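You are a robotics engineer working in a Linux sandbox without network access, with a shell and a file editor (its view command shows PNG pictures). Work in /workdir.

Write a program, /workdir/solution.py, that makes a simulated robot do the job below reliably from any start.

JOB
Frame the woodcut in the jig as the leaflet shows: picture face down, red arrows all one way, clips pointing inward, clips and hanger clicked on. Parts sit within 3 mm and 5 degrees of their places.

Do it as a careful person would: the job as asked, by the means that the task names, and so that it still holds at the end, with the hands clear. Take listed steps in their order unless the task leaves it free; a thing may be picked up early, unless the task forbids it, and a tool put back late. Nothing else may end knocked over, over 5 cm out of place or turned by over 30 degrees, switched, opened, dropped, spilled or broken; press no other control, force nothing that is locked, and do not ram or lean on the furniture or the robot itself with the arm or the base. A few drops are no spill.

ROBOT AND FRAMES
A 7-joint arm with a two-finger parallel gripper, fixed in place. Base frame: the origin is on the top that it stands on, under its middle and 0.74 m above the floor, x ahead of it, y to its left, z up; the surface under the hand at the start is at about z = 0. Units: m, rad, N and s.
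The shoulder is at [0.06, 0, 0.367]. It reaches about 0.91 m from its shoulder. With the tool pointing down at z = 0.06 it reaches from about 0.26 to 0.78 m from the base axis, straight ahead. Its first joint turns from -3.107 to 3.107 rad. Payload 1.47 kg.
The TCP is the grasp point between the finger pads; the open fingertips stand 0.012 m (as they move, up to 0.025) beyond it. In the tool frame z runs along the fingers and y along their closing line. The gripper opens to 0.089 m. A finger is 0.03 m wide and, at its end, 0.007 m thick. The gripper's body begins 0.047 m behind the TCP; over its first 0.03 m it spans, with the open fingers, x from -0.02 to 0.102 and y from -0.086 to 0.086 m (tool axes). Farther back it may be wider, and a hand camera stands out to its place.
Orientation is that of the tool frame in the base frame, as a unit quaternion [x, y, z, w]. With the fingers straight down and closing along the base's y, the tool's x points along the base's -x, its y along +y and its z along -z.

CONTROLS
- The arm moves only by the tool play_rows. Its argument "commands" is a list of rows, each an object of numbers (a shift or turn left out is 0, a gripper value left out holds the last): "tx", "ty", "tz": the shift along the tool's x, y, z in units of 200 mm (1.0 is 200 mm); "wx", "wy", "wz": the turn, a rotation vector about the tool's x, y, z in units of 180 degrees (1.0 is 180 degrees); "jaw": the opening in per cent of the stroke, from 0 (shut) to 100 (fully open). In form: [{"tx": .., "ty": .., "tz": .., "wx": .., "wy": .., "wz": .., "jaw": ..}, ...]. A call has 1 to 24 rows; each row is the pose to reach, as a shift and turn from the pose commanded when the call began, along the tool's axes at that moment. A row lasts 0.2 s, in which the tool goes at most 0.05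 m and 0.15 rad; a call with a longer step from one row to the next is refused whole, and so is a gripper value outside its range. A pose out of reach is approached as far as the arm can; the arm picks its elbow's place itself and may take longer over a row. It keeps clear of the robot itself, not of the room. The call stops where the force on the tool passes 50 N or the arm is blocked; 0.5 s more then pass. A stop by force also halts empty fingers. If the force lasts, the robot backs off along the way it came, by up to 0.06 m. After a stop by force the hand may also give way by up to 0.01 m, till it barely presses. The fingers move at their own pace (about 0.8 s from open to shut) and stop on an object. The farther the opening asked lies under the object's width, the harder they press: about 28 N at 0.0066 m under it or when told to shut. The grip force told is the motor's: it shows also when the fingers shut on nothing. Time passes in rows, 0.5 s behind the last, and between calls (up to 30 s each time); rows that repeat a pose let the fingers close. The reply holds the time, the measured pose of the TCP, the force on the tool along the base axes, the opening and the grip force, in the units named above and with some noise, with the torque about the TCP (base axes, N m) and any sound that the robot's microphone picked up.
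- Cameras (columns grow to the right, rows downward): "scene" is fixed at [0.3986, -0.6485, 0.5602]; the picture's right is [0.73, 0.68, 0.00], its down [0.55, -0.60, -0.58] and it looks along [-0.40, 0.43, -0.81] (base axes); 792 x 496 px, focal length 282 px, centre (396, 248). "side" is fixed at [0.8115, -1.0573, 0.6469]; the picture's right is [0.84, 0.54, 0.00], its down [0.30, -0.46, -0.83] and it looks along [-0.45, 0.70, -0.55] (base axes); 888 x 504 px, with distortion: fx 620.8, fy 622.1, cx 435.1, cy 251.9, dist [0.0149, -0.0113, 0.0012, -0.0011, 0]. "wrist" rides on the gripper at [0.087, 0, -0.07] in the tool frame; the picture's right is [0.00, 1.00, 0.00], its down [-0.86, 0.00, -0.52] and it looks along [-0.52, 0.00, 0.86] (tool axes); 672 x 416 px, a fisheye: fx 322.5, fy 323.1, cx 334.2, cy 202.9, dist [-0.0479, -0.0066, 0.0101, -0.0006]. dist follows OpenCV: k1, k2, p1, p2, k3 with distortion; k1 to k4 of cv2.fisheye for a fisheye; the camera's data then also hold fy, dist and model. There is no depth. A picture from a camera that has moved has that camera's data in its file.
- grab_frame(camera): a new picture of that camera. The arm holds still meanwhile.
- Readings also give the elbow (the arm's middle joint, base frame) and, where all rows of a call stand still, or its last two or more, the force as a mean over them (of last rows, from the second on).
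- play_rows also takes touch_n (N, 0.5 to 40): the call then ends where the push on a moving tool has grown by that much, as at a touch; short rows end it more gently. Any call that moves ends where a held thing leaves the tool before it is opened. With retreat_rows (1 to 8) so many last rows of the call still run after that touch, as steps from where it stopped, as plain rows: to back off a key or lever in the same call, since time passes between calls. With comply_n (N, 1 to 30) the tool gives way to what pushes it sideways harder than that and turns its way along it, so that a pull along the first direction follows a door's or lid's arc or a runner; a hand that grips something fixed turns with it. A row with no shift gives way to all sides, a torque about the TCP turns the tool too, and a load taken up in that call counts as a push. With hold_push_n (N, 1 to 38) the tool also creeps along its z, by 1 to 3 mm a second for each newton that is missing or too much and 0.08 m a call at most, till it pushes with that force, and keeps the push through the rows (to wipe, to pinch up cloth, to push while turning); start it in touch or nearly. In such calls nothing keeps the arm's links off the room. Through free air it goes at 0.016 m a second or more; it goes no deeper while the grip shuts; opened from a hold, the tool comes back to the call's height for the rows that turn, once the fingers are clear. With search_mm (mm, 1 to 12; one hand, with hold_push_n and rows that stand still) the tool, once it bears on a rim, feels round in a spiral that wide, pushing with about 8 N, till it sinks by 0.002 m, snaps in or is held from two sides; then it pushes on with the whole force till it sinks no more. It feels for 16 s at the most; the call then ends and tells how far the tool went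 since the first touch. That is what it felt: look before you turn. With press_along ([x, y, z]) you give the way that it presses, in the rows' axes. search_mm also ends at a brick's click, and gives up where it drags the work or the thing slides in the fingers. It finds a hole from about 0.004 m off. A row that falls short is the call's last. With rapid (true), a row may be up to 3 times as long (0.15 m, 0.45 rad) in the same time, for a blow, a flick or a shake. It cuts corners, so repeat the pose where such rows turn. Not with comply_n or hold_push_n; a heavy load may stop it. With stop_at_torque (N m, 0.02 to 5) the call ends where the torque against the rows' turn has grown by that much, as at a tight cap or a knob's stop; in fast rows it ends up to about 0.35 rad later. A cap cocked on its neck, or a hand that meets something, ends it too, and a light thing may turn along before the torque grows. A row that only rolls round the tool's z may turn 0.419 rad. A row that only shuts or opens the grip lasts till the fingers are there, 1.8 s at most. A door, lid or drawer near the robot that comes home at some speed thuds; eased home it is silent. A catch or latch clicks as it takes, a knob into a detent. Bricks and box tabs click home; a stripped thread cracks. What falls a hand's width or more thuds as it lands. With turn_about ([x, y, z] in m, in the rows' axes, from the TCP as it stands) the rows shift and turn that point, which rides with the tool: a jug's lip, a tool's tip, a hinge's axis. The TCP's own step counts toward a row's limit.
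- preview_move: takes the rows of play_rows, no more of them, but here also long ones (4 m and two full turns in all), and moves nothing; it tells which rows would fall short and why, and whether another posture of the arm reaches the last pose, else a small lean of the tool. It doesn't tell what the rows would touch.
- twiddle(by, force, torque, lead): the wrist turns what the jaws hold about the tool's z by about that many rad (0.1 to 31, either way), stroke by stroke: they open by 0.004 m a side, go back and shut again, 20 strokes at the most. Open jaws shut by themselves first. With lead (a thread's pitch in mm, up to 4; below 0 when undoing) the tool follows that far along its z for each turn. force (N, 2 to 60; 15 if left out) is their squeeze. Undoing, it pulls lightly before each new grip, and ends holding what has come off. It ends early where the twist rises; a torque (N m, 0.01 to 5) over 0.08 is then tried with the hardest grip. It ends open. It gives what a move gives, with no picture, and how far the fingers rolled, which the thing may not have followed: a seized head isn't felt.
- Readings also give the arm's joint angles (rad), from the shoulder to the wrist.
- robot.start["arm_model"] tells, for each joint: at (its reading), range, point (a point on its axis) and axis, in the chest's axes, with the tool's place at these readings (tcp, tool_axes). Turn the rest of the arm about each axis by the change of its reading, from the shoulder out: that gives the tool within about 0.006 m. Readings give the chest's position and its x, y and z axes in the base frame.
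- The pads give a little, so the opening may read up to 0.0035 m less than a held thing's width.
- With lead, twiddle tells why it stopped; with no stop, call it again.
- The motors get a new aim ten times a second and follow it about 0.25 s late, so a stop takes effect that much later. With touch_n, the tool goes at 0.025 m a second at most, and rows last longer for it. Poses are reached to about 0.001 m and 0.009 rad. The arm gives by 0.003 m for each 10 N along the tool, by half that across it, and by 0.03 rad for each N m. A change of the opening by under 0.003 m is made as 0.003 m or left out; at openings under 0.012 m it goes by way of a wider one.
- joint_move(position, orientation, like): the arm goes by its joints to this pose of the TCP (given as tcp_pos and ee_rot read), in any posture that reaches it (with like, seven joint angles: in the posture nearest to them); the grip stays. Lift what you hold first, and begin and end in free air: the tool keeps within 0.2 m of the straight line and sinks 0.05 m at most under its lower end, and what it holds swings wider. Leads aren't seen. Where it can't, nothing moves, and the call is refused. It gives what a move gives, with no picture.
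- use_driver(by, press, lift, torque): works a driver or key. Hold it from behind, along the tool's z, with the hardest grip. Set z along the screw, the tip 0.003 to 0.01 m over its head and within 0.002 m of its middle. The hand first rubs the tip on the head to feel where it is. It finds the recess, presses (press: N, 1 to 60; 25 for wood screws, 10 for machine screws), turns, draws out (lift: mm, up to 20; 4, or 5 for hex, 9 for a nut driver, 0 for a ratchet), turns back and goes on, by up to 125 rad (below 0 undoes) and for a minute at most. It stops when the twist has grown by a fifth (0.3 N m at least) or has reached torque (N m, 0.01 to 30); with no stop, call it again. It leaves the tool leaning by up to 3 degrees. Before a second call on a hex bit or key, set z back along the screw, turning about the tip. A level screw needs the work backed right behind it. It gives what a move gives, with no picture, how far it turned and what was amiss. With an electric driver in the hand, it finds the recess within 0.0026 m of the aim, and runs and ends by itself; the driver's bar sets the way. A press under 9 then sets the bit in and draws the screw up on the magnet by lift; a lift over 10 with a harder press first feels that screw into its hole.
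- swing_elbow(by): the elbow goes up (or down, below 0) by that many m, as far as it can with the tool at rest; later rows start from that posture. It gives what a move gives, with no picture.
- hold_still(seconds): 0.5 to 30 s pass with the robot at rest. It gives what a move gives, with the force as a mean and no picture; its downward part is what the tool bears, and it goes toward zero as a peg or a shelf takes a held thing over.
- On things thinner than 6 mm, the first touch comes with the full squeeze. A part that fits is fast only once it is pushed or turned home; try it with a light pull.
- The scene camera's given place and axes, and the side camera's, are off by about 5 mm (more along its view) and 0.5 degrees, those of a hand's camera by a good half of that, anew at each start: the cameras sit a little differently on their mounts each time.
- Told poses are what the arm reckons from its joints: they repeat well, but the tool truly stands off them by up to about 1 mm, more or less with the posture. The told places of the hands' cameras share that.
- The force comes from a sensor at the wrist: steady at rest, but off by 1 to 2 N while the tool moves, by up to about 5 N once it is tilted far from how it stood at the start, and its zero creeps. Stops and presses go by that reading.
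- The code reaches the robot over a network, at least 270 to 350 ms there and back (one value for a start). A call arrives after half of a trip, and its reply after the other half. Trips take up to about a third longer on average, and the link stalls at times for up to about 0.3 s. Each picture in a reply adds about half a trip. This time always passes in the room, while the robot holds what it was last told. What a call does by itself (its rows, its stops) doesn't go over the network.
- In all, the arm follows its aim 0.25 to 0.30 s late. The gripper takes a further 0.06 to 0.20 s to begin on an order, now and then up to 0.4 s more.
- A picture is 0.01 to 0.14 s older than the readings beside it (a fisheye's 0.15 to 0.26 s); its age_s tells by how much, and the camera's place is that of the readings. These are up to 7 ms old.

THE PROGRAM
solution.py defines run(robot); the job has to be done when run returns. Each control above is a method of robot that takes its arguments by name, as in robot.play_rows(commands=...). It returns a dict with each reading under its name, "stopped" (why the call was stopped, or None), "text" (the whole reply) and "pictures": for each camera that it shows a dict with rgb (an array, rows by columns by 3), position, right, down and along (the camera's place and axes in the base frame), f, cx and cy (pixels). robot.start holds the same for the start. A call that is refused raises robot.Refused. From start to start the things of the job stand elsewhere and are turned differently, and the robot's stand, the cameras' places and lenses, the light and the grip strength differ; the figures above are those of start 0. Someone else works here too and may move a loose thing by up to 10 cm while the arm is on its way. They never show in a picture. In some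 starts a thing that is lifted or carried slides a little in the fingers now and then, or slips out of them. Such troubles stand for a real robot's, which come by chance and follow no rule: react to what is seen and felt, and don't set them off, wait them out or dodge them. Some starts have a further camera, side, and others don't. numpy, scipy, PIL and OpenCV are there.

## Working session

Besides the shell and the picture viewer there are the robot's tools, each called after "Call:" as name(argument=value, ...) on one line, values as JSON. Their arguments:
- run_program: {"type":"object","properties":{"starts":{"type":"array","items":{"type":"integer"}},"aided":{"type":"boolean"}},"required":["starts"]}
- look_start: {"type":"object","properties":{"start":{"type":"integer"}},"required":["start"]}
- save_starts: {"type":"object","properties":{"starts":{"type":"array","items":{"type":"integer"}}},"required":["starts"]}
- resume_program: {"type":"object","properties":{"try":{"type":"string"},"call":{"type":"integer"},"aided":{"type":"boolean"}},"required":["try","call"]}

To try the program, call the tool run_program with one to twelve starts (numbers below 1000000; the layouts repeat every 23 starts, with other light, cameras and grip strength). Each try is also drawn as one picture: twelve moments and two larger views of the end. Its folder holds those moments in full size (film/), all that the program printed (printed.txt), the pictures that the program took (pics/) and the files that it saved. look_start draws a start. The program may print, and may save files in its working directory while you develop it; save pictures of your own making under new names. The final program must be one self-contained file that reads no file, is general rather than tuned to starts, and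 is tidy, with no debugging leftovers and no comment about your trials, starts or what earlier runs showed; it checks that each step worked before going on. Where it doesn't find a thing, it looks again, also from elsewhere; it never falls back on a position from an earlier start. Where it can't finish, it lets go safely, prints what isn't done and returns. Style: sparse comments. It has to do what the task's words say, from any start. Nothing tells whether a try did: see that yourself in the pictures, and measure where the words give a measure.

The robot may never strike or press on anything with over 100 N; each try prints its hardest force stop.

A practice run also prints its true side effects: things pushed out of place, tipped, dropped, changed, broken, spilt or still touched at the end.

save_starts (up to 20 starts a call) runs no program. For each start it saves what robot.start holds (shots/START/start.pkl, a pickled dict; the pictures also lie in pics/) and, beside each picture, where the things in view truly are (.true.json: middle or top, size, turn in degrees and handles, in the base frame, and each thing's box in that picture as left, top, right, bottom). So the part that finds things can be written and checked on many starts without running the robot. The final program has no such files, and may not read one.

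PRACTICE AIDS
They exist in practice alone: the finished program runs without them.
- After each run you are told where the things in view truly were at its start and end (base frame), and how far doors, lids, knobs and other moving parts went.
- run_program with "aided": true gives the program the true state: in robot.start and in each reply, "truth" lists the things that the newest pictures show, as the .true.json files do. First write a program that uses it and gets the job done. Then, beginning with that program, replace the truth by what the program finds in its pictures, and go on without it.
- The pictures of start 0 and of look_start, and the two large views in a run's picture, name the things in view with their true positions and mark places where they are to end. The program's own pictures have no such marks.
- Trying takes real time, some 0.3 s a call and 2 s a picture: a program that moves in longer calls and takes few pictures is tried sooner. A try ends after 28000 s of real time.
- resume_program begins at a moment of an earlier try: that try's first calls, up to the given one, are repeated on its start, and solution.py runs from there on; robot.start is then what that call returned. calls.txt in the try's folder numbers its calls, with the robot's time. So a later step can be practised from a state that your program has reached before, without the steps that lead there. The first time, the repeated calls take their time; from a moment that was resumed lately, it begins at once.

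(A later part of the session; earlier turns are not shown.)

```bash
cd /workdir; cat src/h_gripping.py
```

```text
# Gripping

# How far round a close look searches, in degrees. A clip's round hub matches at any heading.
SWING = {'key': 15, 'hanger': 15, 'clip': 180}


class Grip:
    """A way to take a part: the hand's pose in the part's frame, the part's width there and the opening.

    A grip that fits will do for the part's next step; any other only serves to fetch it. A flush
    grip is taken with the fingertips down on whatever the part lies on."""

    def __init__(self, place, tilt, width, opening, fits=False, flush=False):
        self.T, self.width, self.opening, self.fits, self.flush = place @ tips(width, tilt), width, opening, fits, flush


def grips_of(thing):
    """All grips for a part, best first."""
    if thing.tilt > 40:
        return grips_when_tipped(thing)
    kind, grips = thing.kind, []
    if thing.face_up and thing.racked:
        grips += [Grip(shift(yaw=end) @ shift(74, 0, 1.25) @ hand(tilt) @ shift(-8, 0, 8) @ inv(hand(tilt)),
                       tilt, 58, 70, True) for tilt in (-35, -45, -28) for end in (0, 180)]
    for tilt in (0, -15, -30, -45, 15, 25, -60):
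        upright = tilt == 0
        if 'rail' in kind:
            aside = 30 if kind == 'long rail' else 12
            grips += [Grip(shift(x, 0, 12, turn), tilt, 22, opening, upright)
                      for x in (0, aside, -aside) for opening in (40, 31) for turn in (0, 180)]
        elif kind == 'key':
            grips += [Grip(shift(0, 0, z, turn) @ shift(x), tilt, width, width + play, upright)
                      for x in ((0, 7, -7) if upright else (0,)) for z in ((12,) if upright else (5, 11.5))
                      for turn, width in ((0, 9.5), (180, 9.5), (90, 16.5), (270, 16.5)) for play in (16, 8)]
        elif kind == 'clip':
            grips += [Grip(shift(0, 0, 3.5, 22.5 + 45 * k) @ shift(x), tilt, 12.1, opening, upright)
                      for x in ((0, 8, -8) if upright else (0,)) for k in (3, 4, 0, 7, 2, 5, 1, 6)
                      for opening in (26, 20)]
        elif kind == 'hanger':
            grips += [Grip(shift(x, 0, 3.5 if upright else 1.5, turn), tilt, 10.1, opening, upright and x == 0)
                      for x in (0, 14, -14) for opening in (26, 18) for turn in (0, 180)]
            grips += [Grip(shift(0, 0, 1.5, turn) @ shift(x), tilt, 44, 54)
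                      for x in ((0, 11, -11) if upright else (0,)) for turn in (90, 270)]
        elif thing.racked:
            grips += [Grip(shift(yaw=end) @ shift(x, 0, -2.5 if upright else -6, turn), tilt, 58, opening, not thing.face_up)
                      for x in ((62.5, 68) if upright else (65,)) for opening in (70, 65)
                      for turn in (0, 180) for end in (0, 180)]
    if kind in SHEETS:
        grips += [Grip(shift(yaw=end) @ shift(x, 0, 0, turn), 0, 58, 66, x > 50 and not thing.face_up, True)
                  for x in (59, 66, 40, 20, 0) for turn in (0, 180) for end in (0, 180)]
        grips += [Grip(shift(yaw=end) @ shift(60), tilt, 58, 66, False, True) for tilt in (-10, -25) for end in (0, 180)]
    if 'rail' in kind:
        grips += [Grip(shift(0, 0, 22.5, turn), -45, 4.9, 20) for turn in range(0, 360, 30)]
    if kind == 'backing':
        grips += [Grip(shift(0, 8.2, 3.5, turn), tilt, 35.8, 48) for tilt in (0, -30, -45, -60) for turn in (90, 270)]
    if kind == 'clip':
        grips += [Grip(shift(0, 0, z, turn) @ shift(x), 0, 12.5, 20) for z, x in ((3.5, 12), (3.5, -12), (8.8, 0))
                  for turn in range(0, 360, 15)]
    for grip in grips:
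        grip.fits = grip.fits and thing.tilt <= 3
    return sorted(grips, key=lambda grip: not grip.fits)


def grips_when_tipped(thing):
    """First the grips in which leaning the hand far over stands the part up, then any others."""
    shape, up, (X, Y, Z) = thing.shape, thing.T[2, :3], np.eye(3)
    clamps = {'key': [(X, 16.5), (Y, 9.5), (Z, 17)], 'hanger': [(X, 44), (Y, 10.1), (Z, 9.5)],
              'clip': [(Z, 11)] + [(np.r_[d, 0], 12.5) for d in ([Y[:2]] if up[2] < -0.7 else disc(0, 0, 1, 24)[:12])]}
    clamps = sorted(clamps.get(thing.kind, [(Y, 22), (Z, 22)]), key=lambda clamp: abs(clamp[0] @ up))
    body = shape.corners[:48] if thing.kind == 'clip' else shape.corners
    righting, others = [], []
    for y, width in [(sign * axis, width) for axis, width in clamps[:3] for sign in (1, -1) if abs(axis @ up) < 0.6]:
        x = np.cross(y, up) / norm(np.cross(y, up))
        F = pose(*((body.min(0) + body.max(0)) / 2 if shape.small else [25 * MM, 0, 11 * MM]))
        F[:3, :3] = np.c_[x, y, np.cross(x, y)]
        low, high = (extreme(apply(inv(F), body), 0) / MM for extreme in (np.min, np.max))
        if thing.kind == 'key' and abs(x[2]) > 0.7:
            righting.append(Grip(F @ shift(high[0] - 27, 0, low[2] + 0.8), 12, width, width + 10))
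        elif shape.small and (x[2] < -0.7 or up[2] < -0.7 and x[0] < 0.7):
            inset = 3.5 if thing.kind == 'clip' and up[2] > -0.7 else 0
            righting.append(Grip(F @ shift(high[0] - 15 - inset, 0, low[2] + 1.5), 0, width, width + 10))
        others += [(abs(tilt), Grip(F @ shift(aside, 0, z), tilt, width, width + play))
                   for tilt in (0, -25, -45) for z in ((low[2] + 2, high[2] - 4) if shape.small else (2,))
                   for aside in ((0,) if tilt and shape.small else (0, 9, -9)) for play in (12, 6)]
    return righting + [grip for _, grip in sorted(others, key=lambda item: item[0])]


def approaches(T):
    """Ways down to a pose: from straight above, or along the fingers where something overhangs."""
    yield [lifted(T, z) for z in (50, 30, 12, 0)]
    if T[2, 2] > -0.95:
        yield [lifted(T @ shift(z=-back), 8) for back in (75, 50, 25, 0)] + [T]


def pivot_path(tilt):
    """The hand's way while a hanging card's lower end drags on the table and the card tips onto its face."""
    def clear(lean, slope):
        while 148 * np.sin(slope * DEG) + 70 * np.cos(lean * DEG) - 118 * np.sin(lean * DEG) < 28:
            lean -= 1
        return lean

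    lean, path = next(t for t in range(85, 0, -1) if clear(t, 180 - t + tilt) == t), []
    for u, slope in zip(np.linspace(0, 1, 25), np.linspace(180 - lean + tilt, 5, 25)):
        lean = clear(min(lean, 85 * (1 - u) ** 0.7), slope)
        path.append(shift(-148 * np.cos(slope * DEG) - 30 * u ** 0.7, 0, 148 * np.sin(slope * DEG))
                    @ hand(lean) @ shift(7, 0, 8 - fingertip(58)))


class Handler(Looker):
    """Picks parts up, turns them over and sets them down."""

    def __init__(self, robot):
        super().__init__(robot)
        self.grip, self.failed_grips, self.lost = None, [], []

    def way_to(self, thing, T, opening):
        """A free way for the hand to a pose at a part, with the posture to begin it in."""
        for way in approaches(T):
            if self.hand_room([lifted(U, 2.5) for U in way], opening, but=thing).min() > 2:
                q, _ = self.posture(way)
                if q is not None:
                    return way, q
        return None

    def choose_grip(self, thing, slot):
        """The best grip that can be had where the part lies, or None."""
        makeshift = None
        for grip in grips_of(thing):
            if makeshift and not grip.fits:
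                break
            T = thing.T @ grip.T
            failures = sum(norm((T - U)[:3] * [0.02, 0.02, 0.02, 1]) < 5 * MM for U in self.failed_grips)
            if failures < 2 and self.way_to(thing, T, grip.opening):
                grip.fits = grip.fits and (thing.face_up or self.can_fit(thing, slot, inv(grip.T)))
                if grip.fits:
                    return grip
                makeshift = makeshift or grip
        return makeshift

    def can_fit(self, thing, slot, hold):
        T = self.seat(thing, slot, hold)
        way = [lifted(T, z) for z in (50, 30, 0)]
        return self.hand_room(way[:2], 70, but=thing).min() > 2 and self.posture(way)[0] is not None

    def seat(self, thing, slot, hold):
        """Where the hand lets go of a part. A sheet goes in far end first, the fingers staying above the rails."""
        if thing.kind not in SHEETS:
            return slot @ inv(hold)
        x, _, z = apply(inv(hold), grid([-15, 15], [0], [fingertip(58)]) * MM).T / MM
        end, rise = np.sign(x.sum()), 23.5 - (slot - self.jig)[2, 3] / MM - z
        angle = np.arcsin(rise / (end * x + 74)).max() / DEG
        return slot @ shift(-74.4 * end) @ pitch(-end * angle) @ shift(74 * end) @ inv(hold)

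    def look_at(self, thing, way):
        """A close picture of a part, with the hand turned as at the end of a way."""
        T = way[-1].copy()
        T[:3, 3] = thing.T[:3, 3] - T[:3, :3] @ [0.01, 0, 0.068 + 0.5 * thing.shape.radius]
        q = self.posture([T])[0] if self.hand_room([T], self.opening) > 12 else None
        if q is None or not self.try_travel(T, q):
            self.try_travel(way[0], self.posture(way)[0])
        return self.look()

    def forget(self, thing):
        self.things.remove(thing)
        self.lost.append(thing)

    def sight(self, thing, view):
        """Updates a loose part from a close picture."""
        poses, reach, turn = [thing.T], 10, SWING.get(thing.kind, 5)
        needed = 0.5 if thing.kind == 'clip' else 0.3
        if thing.kind in SHEETS and thing.T[2, 3] < 15 * MM:
            poses, reach = [lifted(thing.T, z - thing.T[2, 3] / MM) for z in (RACK, 0)], 20
        T, match = max((locate(view, thing.shape, T, reach, turn) for T in poses), key=lambda fit: fit[1])
        if match > needed:
            thing.T = T
            self.read_face(thing, view)
        if match <= needed or not thing.way_known:
            self.forget(thing)
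            raise Trouble(f'the {thing.kind} is not seen as it was')

    def take(self, thing, slot):
        """Looks at a part, grips it and lifts it."""
        seen_as = None
        for _ in range(4):
            self.grip = grip = self.choose_grip(thing, slot)
            if grip is None:
                self.shove(thing)
                raise Trouble(f'the {thing.kind} could not be gripped where it lay')
            way, q = self.way_to(thing, thing.T @ grip.T, grip.opening)
            if thing.fresh or seen_as is not None and norm(unscrew(inv(seen_as) @ way[-1])[3:]) < 20 * DEG:
                break
            self.jaws(grip.opening + 8)
            self.sight(thing, self.look_at(thing, way))
            seen_as = way[-1]
        thing.fresh, grip.fits = False, grip.fits and thing.way_known
        self.failed_grips.append(way[-1])
        self.jaws(grip.opening)
        self.travel(way[0], q)
        self.go(way[1:2])
        growth = fingertip(grip.width) - fingertip(grip.opening)
        if self.follow(way[2:] + [lifted(way[-1], -(2.5 + growth) * grip.flush)], 4, touch_n=4):
            self.move(lifted(self.tcp, growth - 0.3))
        if self.height_over(way[-1]) < 2.5:
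            self.jaws(0)
        if abs(self.opening - grip.width) > 2.5:
            self.jaws(grip.opening)
            self.forget(thing)
            self.go(way[-2::-1])
            raise Trouble(f'the grip on the {thing.kind} failed')
        self.failed_grips.pop()
        self.held, self.hold = thing, inv(lifted(way[-1], self.height_over(way[-1]))) @ thing.T
        self.go(way[-2::-1] if len(way) > 4 else way[-2:-1], 10)

    def touch(self, thing, place, depth=5, turns=8):
        """Brings the shut fingertips down on a place; returns how many mm too high they met something."""
        places = [turned(place, 360 * k / turns) for k in range(turns)]
        places.sort(key=lambda T: abs(wrap(heading(T) - heading(self.aim))))
        for T in (place @ tips(0, tilt) for tilt in (0, -20, -35, -45) for place in places):
            found = self.way_to(thing, T, 0)
            if found:
                break
        else:
            raise Trouble(f'the {thing.kind} is out of reach')
        way, q = found
        self.jaws(0)
        self.travel(way[0], q)
        self.follow(way[1:-1], 5, touch_n=5) or self.move(lifted(T, -depth), 2, touch_n=3)
        return self.height_over(T)

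    def slide(self, thing, way):
        """Takes a part along with the fingertips; it has to be looked for afterwards."""
        thing.T = pose(*way) @ thing.T
        self.forget(thing)
        self.move(pose(*way) @ self.aim, 3, touch_n=12)
        self.move(lifted(self.aim, 30))

    def drag(self, thing, point, way):
        """Presses lightly on a point of a part and pulls it along."""
        try:
            self.touch(thing, pose(*point, np.arctan2(way[1], way[0])), point[2] / MM)
        except Trouble:
            self.forget(thing)
            raise
        self.move(lifted(self.aim, -0.8))
        self.slide(thing, way)

    def fish(self, rail, mount):
        """Draws in a rail that lies beyond the hand's reach, with the mount's window hung over its pin."""
        out = rail.T[:2, 3] - self.chain.points[0, :2]
        place = pose(*rail.T[:2, 3], 19 * MM, np.arctan2(out[1], out[0])) @ shift(-44)
        place = place @ shift(yaw=180 * (mount.T[:2, 0] @ out < 0))
        self.take(mount, place)
        if self.grip.fits:
            way = [lifted(self.seat(mount, place, self.hold), z) for z in (30, 0)]
            self.carry(way)
            self.move(way[1], 3, touch_n=3)
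            self.slide(rail, -0.15 * out)
        self.set_aside(self.open_slots('mount')[0])

    def nudge(self, thing, line, way):
        """Pushes a part from behind, on a line that leads into it along y; tells whether there was room."""
        points = apply(inv(line) @ thing.T, thing.shape.points) / MM
        for wide, deep, turn in ((15, 8, 0), (8, 15, 90)):
            met = points[np.abs(points[:, 0]) < wide]
            back = met[:, 1].min()
            top = met[met[:, 1] < back + 3, 2].max()
            with suppress(Trouble):
                self.touch(thing, line @ shift(0, back - deep - 2, top - 1.5, turn), top, 2)
                self.move(lifted(self.tcp, 0.8))
                self.slide(thing, way + line[:2, 1] * 4 * MM)
                return True
        return False

    def shove(self, thing):
        """Pushes a part to where there is more room round it and the arm reaches it better."""
        def reach(point):
            return norm(point[:2] - shoulder)

        def merit(way):
            room = distances(np.array([pose(*way * u) @ thing.blocks for u in np.linspace(0, 1, 8)]), fixed, 40)
            awkward = max(0.15, abs(reach(thing.middle[:2] + way) - 0.45))
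            return room[-1] + 3 * (room.min() - room[0]) - 300 * awkward - 100 * norm(way)

        shoulder, heights = self.chain.points[0, :2], apply(thing.T, thing.shape.corners)[:, 2]
        if reach(thing.middle) > 0.78:
            spine = [apply(thing.T, [u * thing.shape.radius, 0, 0]) for u in sorted(np.linspace(-0.7, 0.7, 15), key=abs)]
            point = min(spine, key=lambda point: max(0.8, reach(point)))[:2]
            mounts = [other for other in self.things if other.kind == 'mount' and other.racked and not other.fitted]
            if reach(point) > 0.835 and 'rail' in thing.kind and mounts:
                return self.fish(thing, mounts[0])
            return self.drag(thing, [*point, heights.max()], (shoulder - point) * 0.08)
        fixed = np.array([B for B in self.obstacles(thing) if apply(B, CUBE)[:, 2].max() > heights.min() + 3 * MM])
        x, y = thing.T[:2, np.abs(thing.T[2, :2]).argmin()]
        lines = [pose(*thing.middle[:2], 0, np.arctan2(y, x) + k * np.pi / 2) for k in range(4)]
        pushes = [(line, turned(line, a)[:2, 1] * r * MM) for line in lines for a in (0, 35, -35) for r in (15, 30, 50)]
        pushes.sort(key=lambda push: 3 * self.random.normal() - merit(push[1]))
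        if not any(self.nudge(thing, line, way) for line, way in pushes if reach(thing.middle[:2] + way) < 0.78):
            self.drag(thing, [*thing.middle[:2], heights.max()], pushes[0][1])

    def height_over(self, T):
        return (self.tcp - T)[2, 3] / MM

    def let_go(self, opening):
        self.held.T = self.tcp @ self.hold
        self.held = self.hold = None
        self.jaws(opening)

    def free_spots(self, footprint, near):
        """Places on the bare table, well within reach, where a box has room round it; best first."""
        spots = np.array([shift(x, y, 0, yaw) for x, y, yaw in
                          grid(np.arange(-600, 650, 40), np.arange(-600, 650, 40), np.arange(0, 360, 30))
                          if 320 < norm([x - 60, y]) < 620])
        spots = spots[self.on_table(apply(footprint, CUBE) @ spots[:, :3, :3].swapaxes(1, 2) + spots[:, None, :3, 3]).all(1)]
        room = distances((spots @ footprint)[:, None], self.obstacles()[1:], 45)
        effort = norm((spots - near)[:, :2, 3], axis=1) + 0.1 * norm((spots - near)[:, :2, 1], axis=1) - 0.012 * room
        return spots[np.argsort(effort)][room[np.argsort(effort)] > 8]

    def as_upright_as_can_be(self):
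        """How to set a tipped part down, relative to a spot on the table."""
        leans = [hand(), hand(-30), hand(-62)] + [hand() @ roll(a) for a in (55, -55) if 'rail' in self.held.kind]
        rise = np.array([(T @ self.hold)[2, 2] for T in leans])
        T = leans[np.argmax((np.abs(rise) if self.held.kind == 'key' else rise) - 0.05 * np.arange(len(leans)))]
        T, shape = T @ self.hold, self.held.shape
        return pose(*-apply(T, shape.middle)[:2], -apply(T, shape.corners)[:, 2].min()) @ T

    def set_aside(self, slot):
        """Puts the held part down, if possible where a better grip can be had."""
        thing, grip, now = self.held, self.grip, self.aim @ self.hold
        tipped = thing.tilt > 40
        rest = self.as_upright_as_can_be() if tipped else np.eye(4)
        corners = apply(rest, thing.shape.corners) / MM
        spots = list(self.free_spots(block(*np.c_[corners.min(0), corners.max(0)].ravel()), now @ inv(rest))[:300] @ rest)
        if thing.face_up:  # it can be turned over only from a rack, or from across the frame
            spots[:0] = [self.jig @ shift(x, y, 22, yaw) for x, y, yaw in grid([38, -38], [18, -18], [90, -90])]
        if thing.face_up and self.rack is not None:
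            racked = [self.rack @ shift(0, y, 0, yaw) for y in (0, -90, 90) for yaw in (0, 180)]
            spots[:0] = [T for T in racked if all(apart(T, other.T) > 0.06 for other in self.things if other is not thing)]
        choice = None
        for thing.T in spots:
            T = thing.T @ inv(self.hold)
            found = self.way_to(thing, pose(z=max(0, -bottom(T @ hand_blocks(grip.opening)))) @ T, grip.opening)
            good = found and (tipped or getattr(self.choose_grip(thing, slot), 'fits', False))
            if good or found and choice is None:
                choice = thing.T, found[0]
            if good:
                break
        if choice is None:
            raise Trouble(f'there is no room for the {thing.kind}')
        T, way = choice
        self.carry(way[-2:] if len(way) == 4 else way)
        self.follow(way[-2:] + [lifted(way[-1], -6)], 3, touch_n=3)
        self.move(lifted(self.aim, max(0, fingertip(grip.opening) - fingertip(grip.width)) + 0.3))
        self.let_go(grip.opening)
        thing.T = T
        if tipped:
            self.forget(thing)
        self.go([self.aim @ shift(z=-25), way[0] @ shift(z=-25)] if tipped else way[-2::-1])

    def turn_over(self):
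        """Lets the card's free end catch on the table, and lays the card down on its other side."""
        card, path = self.held, pivot_path(-np.arccos(-self.grip.T[2, 2]) / DEG)
        for site in self.free_spots(block(-195, 15, -45, 45, 0, 30), self.aim):
            way = [lifted(site @ path[0], 15), *site @ path[::4]]
            if self.hand_room(way[:6], 58).min() > 15 and self.posture(way)[1] < 1:
                break
        else:
            raise Trouble('there is no room to turn the card over')
        self.carry(way)
        self.go(site @ path)
        self.move(lifted(self.aim, -10), 2, touch_n=3)
        self.let_go(68)
        card.T, card.face_up, card.way_known = site @ shift(-104, 0, 0, 180), False, False
        self.move(lifted(self.aim, 50))
```

Call:
run_program(starts=[114], aided=true)

```text
start 114: the program ran to its end; ended at 1266 s after 633 calls; force stops 0; side effects: none; picture: runs/038_start114/film.png
truly, at the start (base frame, m): long frame rail middle [0.384, -0.429, 0.015], turned 104.0 degrees; long frame rail middle [0.528, -0.658, 0.015], turned 36.0 degrees; short frame rail middle [0.356, -0.21, 0.015], turned 59.0 degrees; short frame rail middle [0.55, -0.105, 0.015], turned -68.0 degrees; dovetail key middle [0.312, -0.083, 0.009], turned -114.0 degrees; dovetail key middle [0.37, -0.11, 0.009], turned 174.0 degrees; dovetail key middle [0.281, -0.193, 0.009], turned -88.0 degrees; dovetail key middle [0.366, -0.289, 0.009], turned -101.0 degrees; acrylic pane middle [0.307, -0.683, 0.014], turned 113.0 degrees; window mount middle [0.224, -0.718, 0.013], turned 113.0 degrees; woodcut card middle [0.141, -0.753, 0.013], turned 113.0 degrees; backing board middle [0.173, -0.137, 0.017], turned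 114.0 degrees; frame clip middle [0.458, -0.556, 0.006], turned 159.0 degrees; frame clip middle [0.504, -0.229, 0.006], turned -56.0 degrees; frame clip middle [0.5, -0.329, 0.006], turned 162.0 degrees; frame clip middle [0.153, -0.283, 0.006], turned 15.0 degrees
truly, at the end (base frame, m): long frame rail middle [0.288, -0.43, 0.024], turned 90.0 degrees; long frame rail middle [0.212, -0.431, 0.024], turned -90.0 degrees; short frame rail middle [0.251, -0.513, 0.024], turned 0.0 degrees; short frame rail middle [0.25, -0.347, 0.024], turned -180.0 degrees; dovetail key middle [0.212, -0.514, 0.028], turned -44.0 degrees; dovetail key middle [0.289, -0.347, 0.028], turned -45.0 degrees; dovetail key middle [0.212, -0.347, 0.028], turned 44.0 degrees; dovetail key middle [0.289, -0.514, 0.028], turned 48.0 degrees; acrylic pane middle [0.25, -0.43, 0.02], turned -90.0 degrees; window mount middle [0.25, -0.431, 0.023], turned -90.0 degrees; woodcut card middle [0.251, -0.431, 0.025], turned -90.0 degrees; backing board middle [0.25, -0.431, 0.031], turned 90.0 degrees; frame clip middle [0.25, -0.352, 0.037], turned 180.0 degrees; frame clip middle [0.284, -0.43, 0.037], turned 90.0 degrees; frame clip middle [0.217, -0.431, 0.037], turned -91.0 degrees; frame clip middle [0.251, -0.509, 0.037], turned 0.0 degrees
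end (16, 1) 633 1265.4 692 cpu 102 MB 343
```

```bash
cd /workdir; cat src/i_job.py; cat dev/dbg.py | head -120
```

```text
# The job

ALLOWED = np.array([2.8, 4.8])  # mm and degrees


def offset(thing, slot):
    """How far a part is from a place: in mm across, in mm up and in degrees."""
    turn = wrap(heading(thing.T) - heading(slot), np.pi if thing.kind in ('key', 'pane', 'mount') else 2 * np.pi)
    return apart(thing.T, slot) / MM, (thing.T - slot)[2, 3] / MM, max(abs(turn) / DEG, 180 * thing.face_up)


class Framer(Handler):
    """Puts the parts into the jig, one after the other."""

    def check_hold(self):
        """Measures how the part sits in the fingers, where it may have slid; returns the picture."""
        def fit(start):
            def place(x):
                return screw([x[0], x[1], x[2], 0, x[3], 0]) @ start

            x, _ = fit_edges([(view, shape, lambda x: inv(self.mount) @ place(x), ())],
                             (2 * MM, 0.5 * MM, MM, 1 * DEG), (3, 2, 2, 1.5))
            return agreement([view], shape, [view.tcp @ place(x) @ pose(*shape.middle)], 0)[0], place(x * [1, 0, 1, 1])

        view, shape = self.look(), self.held.shape
        self.check_held()
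        score, hold = fit(self.hold)
        if not shape.small:
            pads = shift(z=fingertip(self.opening) - 5)
            slides = grid(np.arange(-8, 9) * MM, [0], np.arange(-1, 9) * MM, [0], np.arange(-30, 31) * DEG, [0])
            holds = all_moved(pads, slides) @ inv(pads) @ self.hold
            other = fit(holds[agreement([view], shape, view.tcp @ holds @ pose(*shape.middle), 1).argmax()])
            # A lengthwise slide needs more proof: edges that show through the pane look like its end.
            hold = other[1] if other[0] > score * (1.12 + 0.04 * abs(other[1] - hold)[0, 3] / MM) else hold
        self.hold = hold
        return view

    def feel_in(self, T, slack):
        """Feels round for the way in if the part has met a rim; tells whether it is in."""
        if self.height_over(T) > slack:
            self.follow([self.aim] * 3, hold_push_n=10, search_mm=3)
        return self.height_over(T) < slack or 'snap' in self.heard

    def insert_rail(self, slot):
        def at(y, z):
            return slot @ shift(0, y, z) @ inv(self.hold)

        # A short rail comes down just outside the mitres and then closes them.
        outside = -3 if self.held.kind == 'short rail' else 0
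        self.move(at(outside, (inv(slot) @ self.aim @ self.hold)[2, 3] / MM))
        self.follow([at(outside, 11), at(-0.4, 11), at(-0.4, -3)], 3, touch_n=14)
        if self.height_over(at(0, 0)) > 3:
            return False
        self.let_go(30)
        return True

    def insert_key(self, slot):
        T = slot @ inv(self.hold)
        self.move(lifted(T, self.height_over(T)))
        self.move(T, 2, touch_n=3)
        if not self.feel_in(T, 8):
            return False
        self.let_go(self.opening + 8)
        return True

    def insert_sheet(self, slot):
        """Lowers the far end inside the frame and slides it up to the rail."""
        T = self.seat(self.held, slot, self.hold)
        outward = slot[:3, 0] * np.sign(apply(inv(slot), T[:3, 3])[0]) * MM
        short = pose(*3 * outward) @ T
        self.move(lifted(short, self.height_over(T)))
        self.move(short, 2, touch_n=3)
        if self.height_over(T) > 2.5:
            return False
        self.move(pose(*-15 * outward) @ lifted(self.aim, 0.3), 0.8, touch_n=4)
        self.let_go(66)
        return True

    def insert_snap(self, slot):
        T = slot @ inv(self.hold)
        self.move(lifted(T, self.height_over(T)))
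        self.move(lifted(T, 13))
        self.move(lifted(T, -2), 2, touch_n=3)
        if not self.feel_in(T, 4.5):
            return False
        self.push(24)
        self.let_go(self.opening + (9 if self.held.kind == 'clip' else 5))
        return True

    def push(self, force):
        """Pushes down with that force, and eases off."""
        self.move(lifted(self.aim, max(0, self.height_over(self.aim))))
        self.move(lifted(self.aim, -4 - 0.35 * force), 1, touch_n=force)
        self.move(lifted(self.aim, max(0, self.height_over(self.aim))))

    def insert(self, slot):
        """Tries to seat the held part and let go of it."""
        kind = self.held.kind
        method = (self.insert_sheet if kind in SHEETS else self.insert_rail if 'rail' in kind
                  else self.insert_key if kind == 'key' else self.insert_snap)
        for aside in ((0, 0), (0, 0.8), (0, -0.8), (1, 1.6), (-1, -1.6), (-1, 0), (1, 0)):
            T = self.seat(self.held, slot, self.hold)
            way = [lifted(T, z) for z in range(22 if kind in PINS else 12, 60, 3)]
            way = [way[np.argmax(self.hand_room(way, self.opening, self.hold) > 5)], T]
            if apart(self.aim, way[0]) > 10 * MM:
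                self.carry(way)
            else:
                self.move(lifted(self.aim, -self.height_over(way[0])))
            view, aim = self.check_hold(), slot
            if (self.aim @ self.hold)[2, 2] < np.cos(25 * DEG) or not self.can_fit(self.held, slot, self.hold):
                break
            if kind in PINS:
                pins, match = locate(view, PINS[kind], slot, 2.5, 0, [(self.held.shape, view.tcp @ self.hold)])
                aim = pose(*(pins - slot)[:3, 3]) @ slot if match > 0.3 and apart(pins, slot) < 3 * MM else slot
            if method(aim @ shift(*aside)):
                self.move(lifted(self.aim, 35))
                return True
        self.move(lifted(self.aim, 10))
        return False

    def overview(self):
        self.jaws(STROKE)
        poses = [self.jig @ shift(yaw=yaw) @ shift(-8, 0, 135) @ hand() for yaw in (0, 180)]
        self.travel(min(poses, key=lambda T: self.posture([T])[1]))
        return self.look()

    def seen_off(self, thing, view=None):
        """How far a part is seen from where it should be, in mm and degrees; by default from close by."""
        if view is None:
            self.jaws(40)
            view = self.look_at(thing, [self.aim])
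        others = [(JIG, self.jig)] + [(other.shape, other.T) for other in self.things if other.fitted and other is not thing]
        T, match = locate(view, thing.shape, thing.T, 5, SWING.get(thing.kind, 2), others)
        return np.array(offset(Thing(thing.kind, T), thing.T)[::2] if match > 0.2 else [np.inf, np.inf])

    def check_rails(self):
        """Until the keys lock them, rails can be knocked out of place."""
        view = self.overview()
        for rail in [thing for thing in self.things if thing.fitted]:
            if any(self.seen_off(rail, view) > ALLOWED) and any(self.seen_off(rail) > ALLOWED):
                self.forget(rail)

    def square(self, key):
        """Pinches the top of a key that has been jostled round in its pocket."""
        found = [self.way_to(key, key.T @ shift(0, 0, 13.5, turn) @ tips(9.5), 20) for turn in (0, 180)]
        for way, q in filter(None, found):
            self.jaws(20)
            self.travel(way[0], q)
            if not self.follow(way[1:], 4, touch_n=4):
                self.jaws(0)
                self.jaws(20)
            return self.move(way[0])

    def check_frame(self):
        """Looks the finished frame over; returns the parts that aren't seen in their places."""
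        doubtful = []
        for thing in sorted((thing for thing in self.things if thing.shape.small), key=lambda thing: thing.step):
            off = self.seen_off(thing)
            if thing.kind == 'key' and 2.5 < off[1] < 15:
                self.square(thing)
                off = self.seen_off(thing)
            doubtful += [thing] * any(off > ALLOWED)
        self.overview()
        return doubtful

    def press_home(self, thing, slot):
        """Presses a part that lies at its place home; tells whether it is down."""
        top = thing.shape.prisms[0][2] if thing.kind in SHEETS else thing.shape.corners[:, 2].max()
        points = [[0, 0, top]]
        if thing.kind in SHEETS:
            end = np.sign(apply(inv(slot), self.aim[:3, 3])[0])
            points = [[45 * MM * k, 14 * MM * k, top] for k in (end, -end)]
        for point in apply(slot, points):
            height = self.touch(thing, pose(*point, heading(slot)))
            if thing.kind not in SHEETS:
                before = self.tcp
                self.push(20 if thing.kind == 'key' else 33)
                height += self.height_over(before)
            self.move(lifted(self.aim, 35))
            if not -2 < height < 1.6:
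                return False
        return True

    def finish(self, thing, step):
        """Completes and checks a step whose part has been let go at its place."""
        thing.T = slot = self.slot(step)
        try:
            done = 'rail' in thing.kind or 'snap' in self.heard or self.press_home(thing, slot) or 'snap' in self.heard
            if done and thing.shape.small and 'snap' not in self.heard:
                done = all(self.seen_off(thing) < ALLOWED)
        except (Trouble, self.robot.Refused):
            done = False
        if not done:
            self.forget(thing)
            raise Trouble(f'the {thing.kind} does not sit right')
        thing.step, thing.clicked = step, 'snap' in self.heard
        self.lost = [other for other in self.lost if other.kind in self.missing()]

    def lost_part(self, kind, slot):
        """Like finds, but a sheet that isn't seen round the frame may have fallen right into it."""
        foci = [thing.T for thing in self.lost[::-1] if thing.kind == kind][:3]
        finds = self.finds(kind, foci)
        yield next(finds, (0, None))
        if kind in SHEETS and foci and apart(foci[0], slot) < 0.05:
            sheet = Thing(kind, slot)
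            if self.press_home(sheet, slot):
                yield 1, sheet
            self.jaws(STROKE)
        yield from finds

    def fit(self, step, attempt):
        """One try at a step."""
        kind, slot, self.heard = STEPS[step][0], self.slot(step), ''
        while kind in self.missing():
            self.jaws(STROKE)
            self.search(kind, self.lost_part(kind, slot))
        loose = [thing for thing in self.things if thing.kind == kind and not thing.fitted]
        for thing, other in ((thing, other) for thing in loose for other in self.open_steps() if STEPS[other][0] == kind):
            across, up, turn = offset(thing, self.slot(other))
            if across < 2 and turn < 4.5 and thing.tilt < 3 and up < (13 if kind == 'key' else 3.5):
                return self.finish(thing, other)
        thing = min(loose, key=lambda thing: (apart(thing.T, self.jig) > 0.12, thing.tilt < 3,
                                              not getattr(self.choose_grip(thing, slot), 'fits', False)))
        across, _, turn = offset(thing, slot)
        if kind in SHEETS and across < 20 and turn < 12 and attempt % 4:
            return self.ease_in(thing, slot)
        self.take(thing, slot)
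        if self.grip.fits and thing.face_up:
            self.turn_over()
        elif not self.grip.fits:
            self.set_aside(slot)
        else:
            self.finish(thing, step) if self.insert(slot) else self.set_aside(slot)
            if all('rail' in other.kind for other in self.things if other.fitted):
                self.check_rails()

    def ease_in(self, sheet, slot):
        """Moves a sheet that hangs on the rails by its higher end, till it drops in."""
        slot = slot @ shift(yaw=180 * (abs(wrap(heading(sheet.T) - heading(slot))) > 2))
        point = max(grid([-50, 50], [-15.5, 15.5], [3]) * MM, key=lambda point: apply(sheet.T, point)[2])
        way = (apply(slot, point) - apply(sheet.T, point))[:2]
        lines = [pose(*apply(sheet.T, point)[:2], 0, heading(sheet.T) + k * np.pi / 2) for k in range(4)]
        lines.sort(key=lambda line: -line[:2, 1] @ way)
        if not any(self.nudge(sheet, line, way) for line in lines[:2]):
            self.drag(sheet, apply(sheet.T, point), way * (1 + 3 * MM / norm(way)))

    def recover(self, trouble, slot):
        """Leaves the hand empty and clear of the work."""
        if self.held is not None and not isinstance(trouble, Slipped):
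            try:
                return self.set_aside(slot)
            except Slipped:
                pass
            except (Trouble, self.robot.Refused):
                with suppress(Slipped):
                    self.move(lifted(self.aim, -self.aim[2, 3] / MM), 5, touch_n=3)
        if self.held is not None:
            thing = self.held
            self.let_go(self.opening + 8 * (self.opening > 2))
            self.forget(thing)
        rise = max(0, 100 - self.aim[2, 3] / MM)
        way = max(([lifted(self.aim @ shift(z=-back), z) for z in (0, rise / 2, rise)] for back in (0, 40, 80)),
                  key=lambda way: min(1, self.hand_room(way[1:], self.opening).min()))
        self.follow(way)

    def assemble(self):
        attempts, began = [0] * len(STEPS), {}
        while self.open_steps():
            step = self.open_steps()[0]
            attempts[step] += 1
            if attempts[step] > 24 or self.state['t'] > began.setdefault(step, self.state['t']) + 2000:
                raise Trouble(f'the {STEPS[step][0]} could not be fitted')
            try:
                self.fit(step, attempts[step])
            except (Trouble, self.robot.Refused) as trouble:
                print(f'{trouble}; trying again')
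                self.recover(trouble, self.slot(step))

    def prepare(self):
        self.find_and_calibrate()
        self.survey()
        for kind in self.missing():
            with suppress(Trouble):
                self.search(kind, self.finds(kind, []))

    def complete(self):
        """Fits all parts, and once more those that the last look shows amiss; returns any that still are."""
        self.assemble()
        doubtful = self.check_frame()
        if all(thing.clicked for thing in doubtful):
            return doubtful
        for thing in doubtful:
            if not thing.clicked:
                self.forget(thing)
        self.assemble()
        return self.check_frame()


def run(robot):
    framer = Framer(robot)
    try:
        framer.prepare()
        doubtful = ', '.join(thing.kind for thing in framer.complete())
        print(f'All parts are fitted, but not seen in place: {doubtful}.' if doubtful else 'The woodcut is framed.')
    except (Trouble, robot.Refused) as trouble:
        print(f'Stopped: {trouble}. Not fitted:', ', '.join(STEPS[step][0] for step in framer.open_steps()) or 'nothing')
"""Development wrapper: logs to log.txt, checkpoints before each try at a step, can inject drops."""
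import sys,time,traceback,copy; sys.path.insert(0,'/workdir/dev')
import core
from core import *
from xp import true_things,NAMES
class Spy:
    def __init__(s,r,n=0): s.r=r; s.n=n; s.start=r.start; s.Refused=r.Refused; s.truth=r.start.get('truth'); s.t=0
    def __getattr__(s,name):
        def f(**k):
            s.n+=1; o=getattr(s.r,name)(**k); s.t=o.get('t',s.t)
            if name=='grab_frame': s.truth=o.get('truth')
            st=o.get('stopped')
            if o.get('heard'): log('    heard',o['heard'])
            if st and 'as much as was asked' not in st and 'left the tool' not in st: log('    STOP',name,st[:90])
            return o
        return f
LOG=None; A=None; SHOTS=[]; DROP=None
def log(*a): print(f'[{A.robot.n} {A.robot.t:.0f}s]' if A else '',*a,file=LOG,flush=True)
def r1(v): return np.round(v,1).tolist()
def truth_near(kind,T,r=.03):
    m=apply(T,SHAPES[kind].middle); L=[(norm(t['centre']-m),t) for t in A.robot.truth or [] if NAMES.get(t['name'])==kind]
    if not L or min(l[0] for l in L)>r: return 'true-' if kind!='hanger' and A.robot.truth else ''
    t=min(L,key=lambda l:l[0])[1]; e=np.r_[(apply(inv(T),t['centre'])-SHAPES[kind].middle)/MM,wrap(t['yaw']+90*(kind=='clip')-heading(T)/DEG,180 if kind in TWO_FACED else 360)]
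    return f'true{r1(e)} tilt{t["tilt"]}/{Thing(kind,T).tilt:.0f}'
_locate=core.locate
def spy_locate(view,shape,T,*a,**k):
    o=_locate(view,shape,T,*a,**k); spy_locate.last.append(o)
    for kind,p in PINS.items():
        if p is shape: log('  pins',round(float(o[1]),2),r1(six(inv(T)@o[0])[:2])); shot(view,shape,o[0],'pins')
    return o
spy_locate.last=[]; core.locate=spy_locate
def shot(view,shape,T,tag):
    try:
        im=overlay(view,shape,T,(180,180)); cv2.putText(im,f'{A.robot.n} {tag}',(2,12),0,.4,(255,255,0)); SHOTS.append(im)
    except Exception: pass
def keep(tag,s,kind,T):
    d={k:v for k,v in s.view.__dict__.items() if k!='edges'}; d['rgb']=d['rgb'].astype(np.uint8)
    pickle.dump(dict(view=d,kind=kind,T=T,mount=s.mount,jig=s.jig,truth=s.robot.truth,opening=s.opening),open(f'{tag}{s.robot.n}.pkl','wb'))
class Dbg(Framer):
    def look(s):
        s.view=super().look(); return s.view
    def calibrate(s):
        o=super().calibrate(); log('cal',o,r1(six(s.trim)),'datum',r1(s.datum[2]/MM)); return o
    def note_things(s,V,D):
        n=len(s.things); super().note_things(V,D); log('noted',len(V),'views',[(t.kind,r1(six(inv(s.jig)@t.T)[[0,1,2,5]]),truth_near(t.kind,t.T)) for t in s.things[n:]] if len(V)==1 else len(s.things),'missing',s.missing())
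    def sight(s,th,v):
        T=th.T; spy_locate.last=[]
        keep('sight',s,th.kind,T)
        try: super().sight(th,v)
        finally:
            log('  sight',th.kind,[round(float(m),2) for _,m in spy_locate.last],'moved',r1(six(inv(T)@th.T)[[0,1,2,5]]),'UP'*int(th.face_up),truth_near(th.kind,th.T)); shot(v,th.shape,th.T,'sight')
    def take(s,th,slot):
        super().take(th,slot); g=s.grip; log('  took',th.kind,'tilt',round(np.degrees(np.arccos(-g.T[2,2]))),'w',g.width,r1(s.opening),'fits',g.fits,'short',r1(six(inv(s.hold)@inv(g.T))[2]),'part tilt',round(th.tilt))
    def check_hold(s):
        H=s.hold; v=super().check_hold(); T=v.tcp@s.hold; keep('hold',s,s.held.kind,H)
        log('  hold',s.held.kind,r1(six(s.hold@inv(H))[[0,2,4]]),'o',r1(s.opening),truth_near(s.held.kind,T)); shot(v,s.held.shape,T,'hold'); return v
    def height_over(s,T):
        h=super().height_over(T); fr=sys._getframe(1)
        import linecache; line=linecache.getline(fr.f_code.co_filename,fr.f_lineno)
        if fr.f_code.co_name not in('take','insert','push') and 'lifted' not in line and 'return self.height_over(T) < slack' not in line: log('   height',fr.f_code.co_name,r1(h))
        return h
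    def seen_off(s,th,v=None):
        spy_locate.last=[]; o=super().seen_off(th,v); T,m=spy_locate.last[0]; ok=all(o<ALLOWED); slot=th.T
        log('  inplace',th.kind,ok,round(float(m),2),r1(six(inv(slot)@T)[[0,1,5]]),truth_near(th.kind,slot))
        if not ok: shot(s.view,th.shape,T,'NOT'); keep('not',s,th.kind,slot)
        return o
    def square(s,k): log('  PRINT square'); super().square(k)
    def insert_sheet(s,slot):
        T=s.seat(s.held,slot,s.hold); s.wall=T,slot
        try: return super().insert_sheet(slot)
        finally: s.wall=None
    def let_go(s,o):
        if getattr(s,'wall',None):
            T,slot=s.wall; k=np.sign(apply(inv(slot),T[:3,3])[0]); log('  wall',r1(k*(inv(slot)@(s.tcp-T))[0,3]/MM),r1(k*s.force@slot[:3,0]),bool(s.state['stopped']))
        super().let_go(o)
    def carry(s,way):
        s.fell_back=False; s.carrying=True
        try: super().carry(way)
        finally: s.carrying=False
        if s.fell_back: log('  carry FELL BACK')
    def go(s,poses,step=20):
        poses=list(poses)
        if DROP and getattr(s,'carrying',False) and not s.fell_back:
            u=DROP(s)
            if u is not None:
                if u>=1: super().go(poses,step); s.jaws(s.opening+6)
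                else:
                    k=max(1,int(u*len(poses))); path=poses[:k+3]; rows=[T for A_,B in zip([s.aim,*path],path) for T in between(A_,B,step*MM)]
                    if len(rows)>3: Arm.follow(s,rows[:-3],step+1); rows=rows[-3:]
                    Arm.follow(s,rows,step+1,opening=s.opening+10)
                log('  DROPPED at',round(u,2),r1(six(inv(s.jig)@s.tcp@s.hold)[:3])); raise Slipped('dropped for practice')
        super().go(poses,step)
    def travel(s,*a): s.fell_back=True; return super().travel(*a)
    def views_round(s,*a):
        s.vs=super().views_round(*a); return s.vs
    def examine(s,kind,focus,close=False):
        t=time.time(); c,th=super().examine(kind,focus,close)
        pickle.dump(dict(close=close,white=s.white,kind=kind,focus=focus,jig=s.jig,furniture=s.furniture,slats=s.slats,things=[(t.kind,t.T,t.step) for t in s.things],truth=s.robot.truth,views=[{k:(x.astype(np.uint8) if k=='rgb' else x) for k,x in v.__dict__.items() if k!='edges'} for v in s.vs]),open(f'exam{s.robot.n}.pkl','wb'))
        log('  EXAMINE'+'*'*close,kind,round(float(c),2),*((r1(six(inv(s.jig)@th.T)[:3]),'tilt',round(th.tilt),'off',round(apart(th.T,focus)/MM),'UP'*int(th.face_up),truth_near(kind,th.T)) if th else ()))
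        if th: shot(s.vs[0],th.shape,th.T,f'exam {c:.2f}')
        return c,th
    def set_aside(s,*a): super().set_aside(*a); log('  set aside')
    def slide(s,th,w): log('  DRAG',sys._getframe(1).f_code.co_name,th.kind,r1(w/MM)); super().slide(th,w)
    def turn_over(s,*a): super().turn_over(*a); log('  turned')
    def recover(s,*a): log('  TROUBLE',sys.exc_info()[1]); return super().recover(*a)
    def fit(s,step,attempt):
        d={k:v for k,v in s.__dict__.items() if k not in('robot','view','state','vs')}; d['n']=s.robot.n; pickle.dump(d,open(f'ck{s.robot.n}.pkl','wb'))
        log('STEP' if attempt==1 else ' again',step,STEPS[step][0],attempt); s.k=step,attempt
        if STOP and STOP(s): raise KeyboardInterrupt
        super().fit(step,attempt)
def go(robot,resume=None,drop=None,stop=None,setup=None):
    global LOG,A,DROP,STOP
    LOG=open('log.txt','w'); SHOTS.clear(); DROP=drop; STOP=stop
    if resume:
        d=pickle.load(open(resume,'rb')); A=Dbg.__new__(Dbg); A.__dict__.update(d); A.robot=Spy(robot,d['n']); A.state=robot.start; A.__dict__.setdefault('datum',np.zeros(3)); [t.__dict__.setdefault('clicked',False) for t in A.things]
    else: A=Dbg(Spy(robot))
    t=time.time(); A.k=0; core.print=lambda *a:log('PRINT',*a) if 'again' not in a[0] else None
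    try:
        if setup: setup(A)
        resume or A.prepare(); log('DONE',[t.kind for t in A.complete()]); pickle.dump(dict(jig=A.jig,truth=A.robot.truth,rgb=A.view.rgb.astype(np.uint8)),open('end.pkl','wb'))
```

```bash
cd /workdir/dev; python sm.py 038 600 | sed -E '/^[0-9]+ S[0-9]+ (clip|key): h[0-9.]+$/d'; grep -n -i -E "DRAG|mount" ../runs/038_start114/log.txt | head -30
```

```text
== 038_start114
97 S1 long rail: sight![-2.3,-0.8,0.5,0.4]tilt0/0 aside |112 sight![-2.2,0.0,0.5,0.8]tilt0/0
306 S8 pane: hold![-0.4,2.3,-0.0,0.5]tilt8/8
337 S9 mount: hold![0.6,2.5,0.4,0.3]tilt6/7
549 S16 hanger: h6.3 PRINT square@577,1179s PRINT square@591,1201s DONE []@633,1265s
78:[337 692s] STEP 9 mount 1
79:[341 699s]   sight mount [0.66, 0.18] moved [-0.3, 0.7, 0.0, -0.2]  true[-1.4, -0.7, -0.3, 0.6] tilt0/0
80:[347 710s]   took mount tilt 0 w 58 58.0 fits True short 0.1 part tilt 0
81:[351 720s]   hold mount [-0.8, 0.3, -0.1] o 58.0 true[0.6, 2.5, 0.4, 0.3] tilt6/7
```

View /workdir/runs/038_start114/film.png

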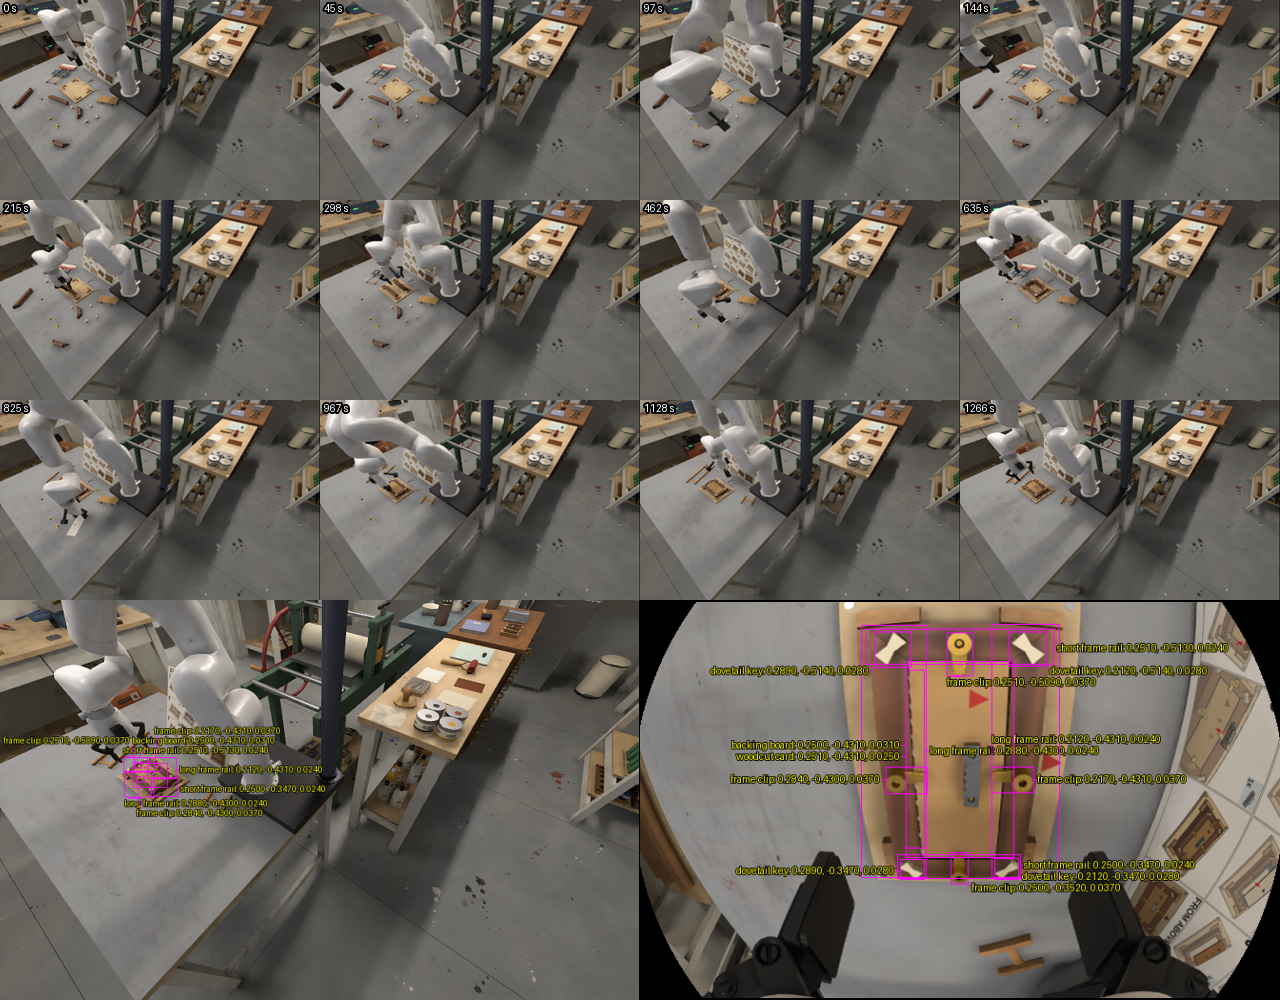

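```bash
cd /workdir; ls runs/031_start114 | head; cat runs/031_start114/printed.txt | head -40; wc -l runs/031_start114/calls.txt; sed -n 85,125p runs/031_start114/calls.txt | cut -c1-160; ls runs/038_start114/ck*; sed -n 120,140p dev/dbg.py
```

```text
calls.txt
film
film.png
pics
printed.txt
solution.py
the long rail is not seen as it was; trying again
the long rail is out of reach; trying again
the long rail is out of reach; trying again
the long rail is out of reach; trying again
the long rail is out of reach; trying again
the long rail is out of reach; trying again
the long rail is out of reach; trying again
the long rail is out of reach; trying again
the long rail is out of reach; trying again
the long rail is out of reach; trying again
the long rail is out of reach; trying again
the long rail is out of reach; trying again
the long rail is out of reach; trying again
the long rail is out of reach; trying again
the long rail is out of reach; trying again
the long rail is out of reach; trying again
the long rail is out of reach; trying again
the long rail is out of reach; trying again
the long rail is out of reach; trying again
the long rail is out of reach; trying again
the long rail is out of reach; trying again
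the long rail is out of reach; trying again
the long rail is out of reach; trying again
the long rail is out of reach; trying again
Stopped: the long rail could not be fitted. Not fitted: long rail, short rail, short rail, key, key, key, key, pane, mount, card, backing, clip, clip, clip, clip, hanger
144 runs/031_start114/calls.txt
85 228.5 s joint_move
86 229.9 s play_rows
87 232.8 s play_rows
88 234.6 s play_rows
89 235.9 s play_rows
90 238.7 s play_rows
91 240.0 s hold_still
92 240.5 s grab_frame
93 242.5 s play_rows
94 245.0 s play_rows
95 246.8 s play_rows
96 248.1 s play_rows
97 249.8 s play_rows
98 251.3 s joint_move
99 252.7 s hold_still
100 253.1 s grab_frame
101 257.5 s play_rows
102 260.3 s joint_move
103 261.6 s hold_still
104 262.0 s grab_frame
105 263.9 s play_rows
106 265.8 s play_rows
107 268.5 s joint_move
108 269.9 s hold_still
109 270.2 s grab_frame
110 271.8 s joint_move
111 274.6 s joint_move
112 277.4 s joint_move
113 278.9 s joint_move
114 280.2 s hold_still
115 280.6 s grab_frame
116 282.4 s joint_move
117 284.6 s joint_move
118 286.8 s joint_move
119 288.4 s joint_move
120 289.8 s hold_still
121 290.1 s grab_frame
122 307.4 s play_rows
123 316.9 s play_rows
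124 327.1 s play_rows
125 337.4 s play_rows
runs/038_start114/ck112.pkl
runs/038_start114/ck134.pkl
runs/038_start114/ck156.pkl
runs/038_start114/ck178.pkl
runs/038_start114/ck210.pkl
runs/038_start114/ck240.pkl
runs/038_start114/ck271.pkl
runs/038_start114/ck306.pkl
runs/038_start114/ck337.pkl
runs/038_start114/ck366.pkl
runs/038_start114/ck389.pkl
runs/038_start114/ck423.pkl
runs/038_start114/ck452.pkl
runs/038_start114/ck475.pkl
runs/038_start114/ck500.pkl
runs/038_start114/ck523.pkl
runs/038_start114/ck549.pkl
runs/038_start114/ck75.pkl
runs/038_start114/ck97.pkl
        resume or A.prepare(); log('DONE',[t.kind for t in A.complete()]); pickle.dump(dict(jig=A.jig,truth=A.robot.truth,rgb=A.view.rgb.astype(np.uint8)),open('end.pkl','wb'))
    except KeyboardInterrupt: log('stopped for practice')
    except Exception: log(traceback.format_exc()); print(traceback.format_exc()[-100:])
    import resource; print('end',A.k,A.robot.n,A.robot.t,round(time.time()-t),'cpu',round(time.process_time()),'MB',resource.getrusage(0).ru_maxrss//1000)
    for k in range(0,len(SHOTS),40): save(f'./fits{k//40}.png',tile(SHOTS[k:k+40],8))
```

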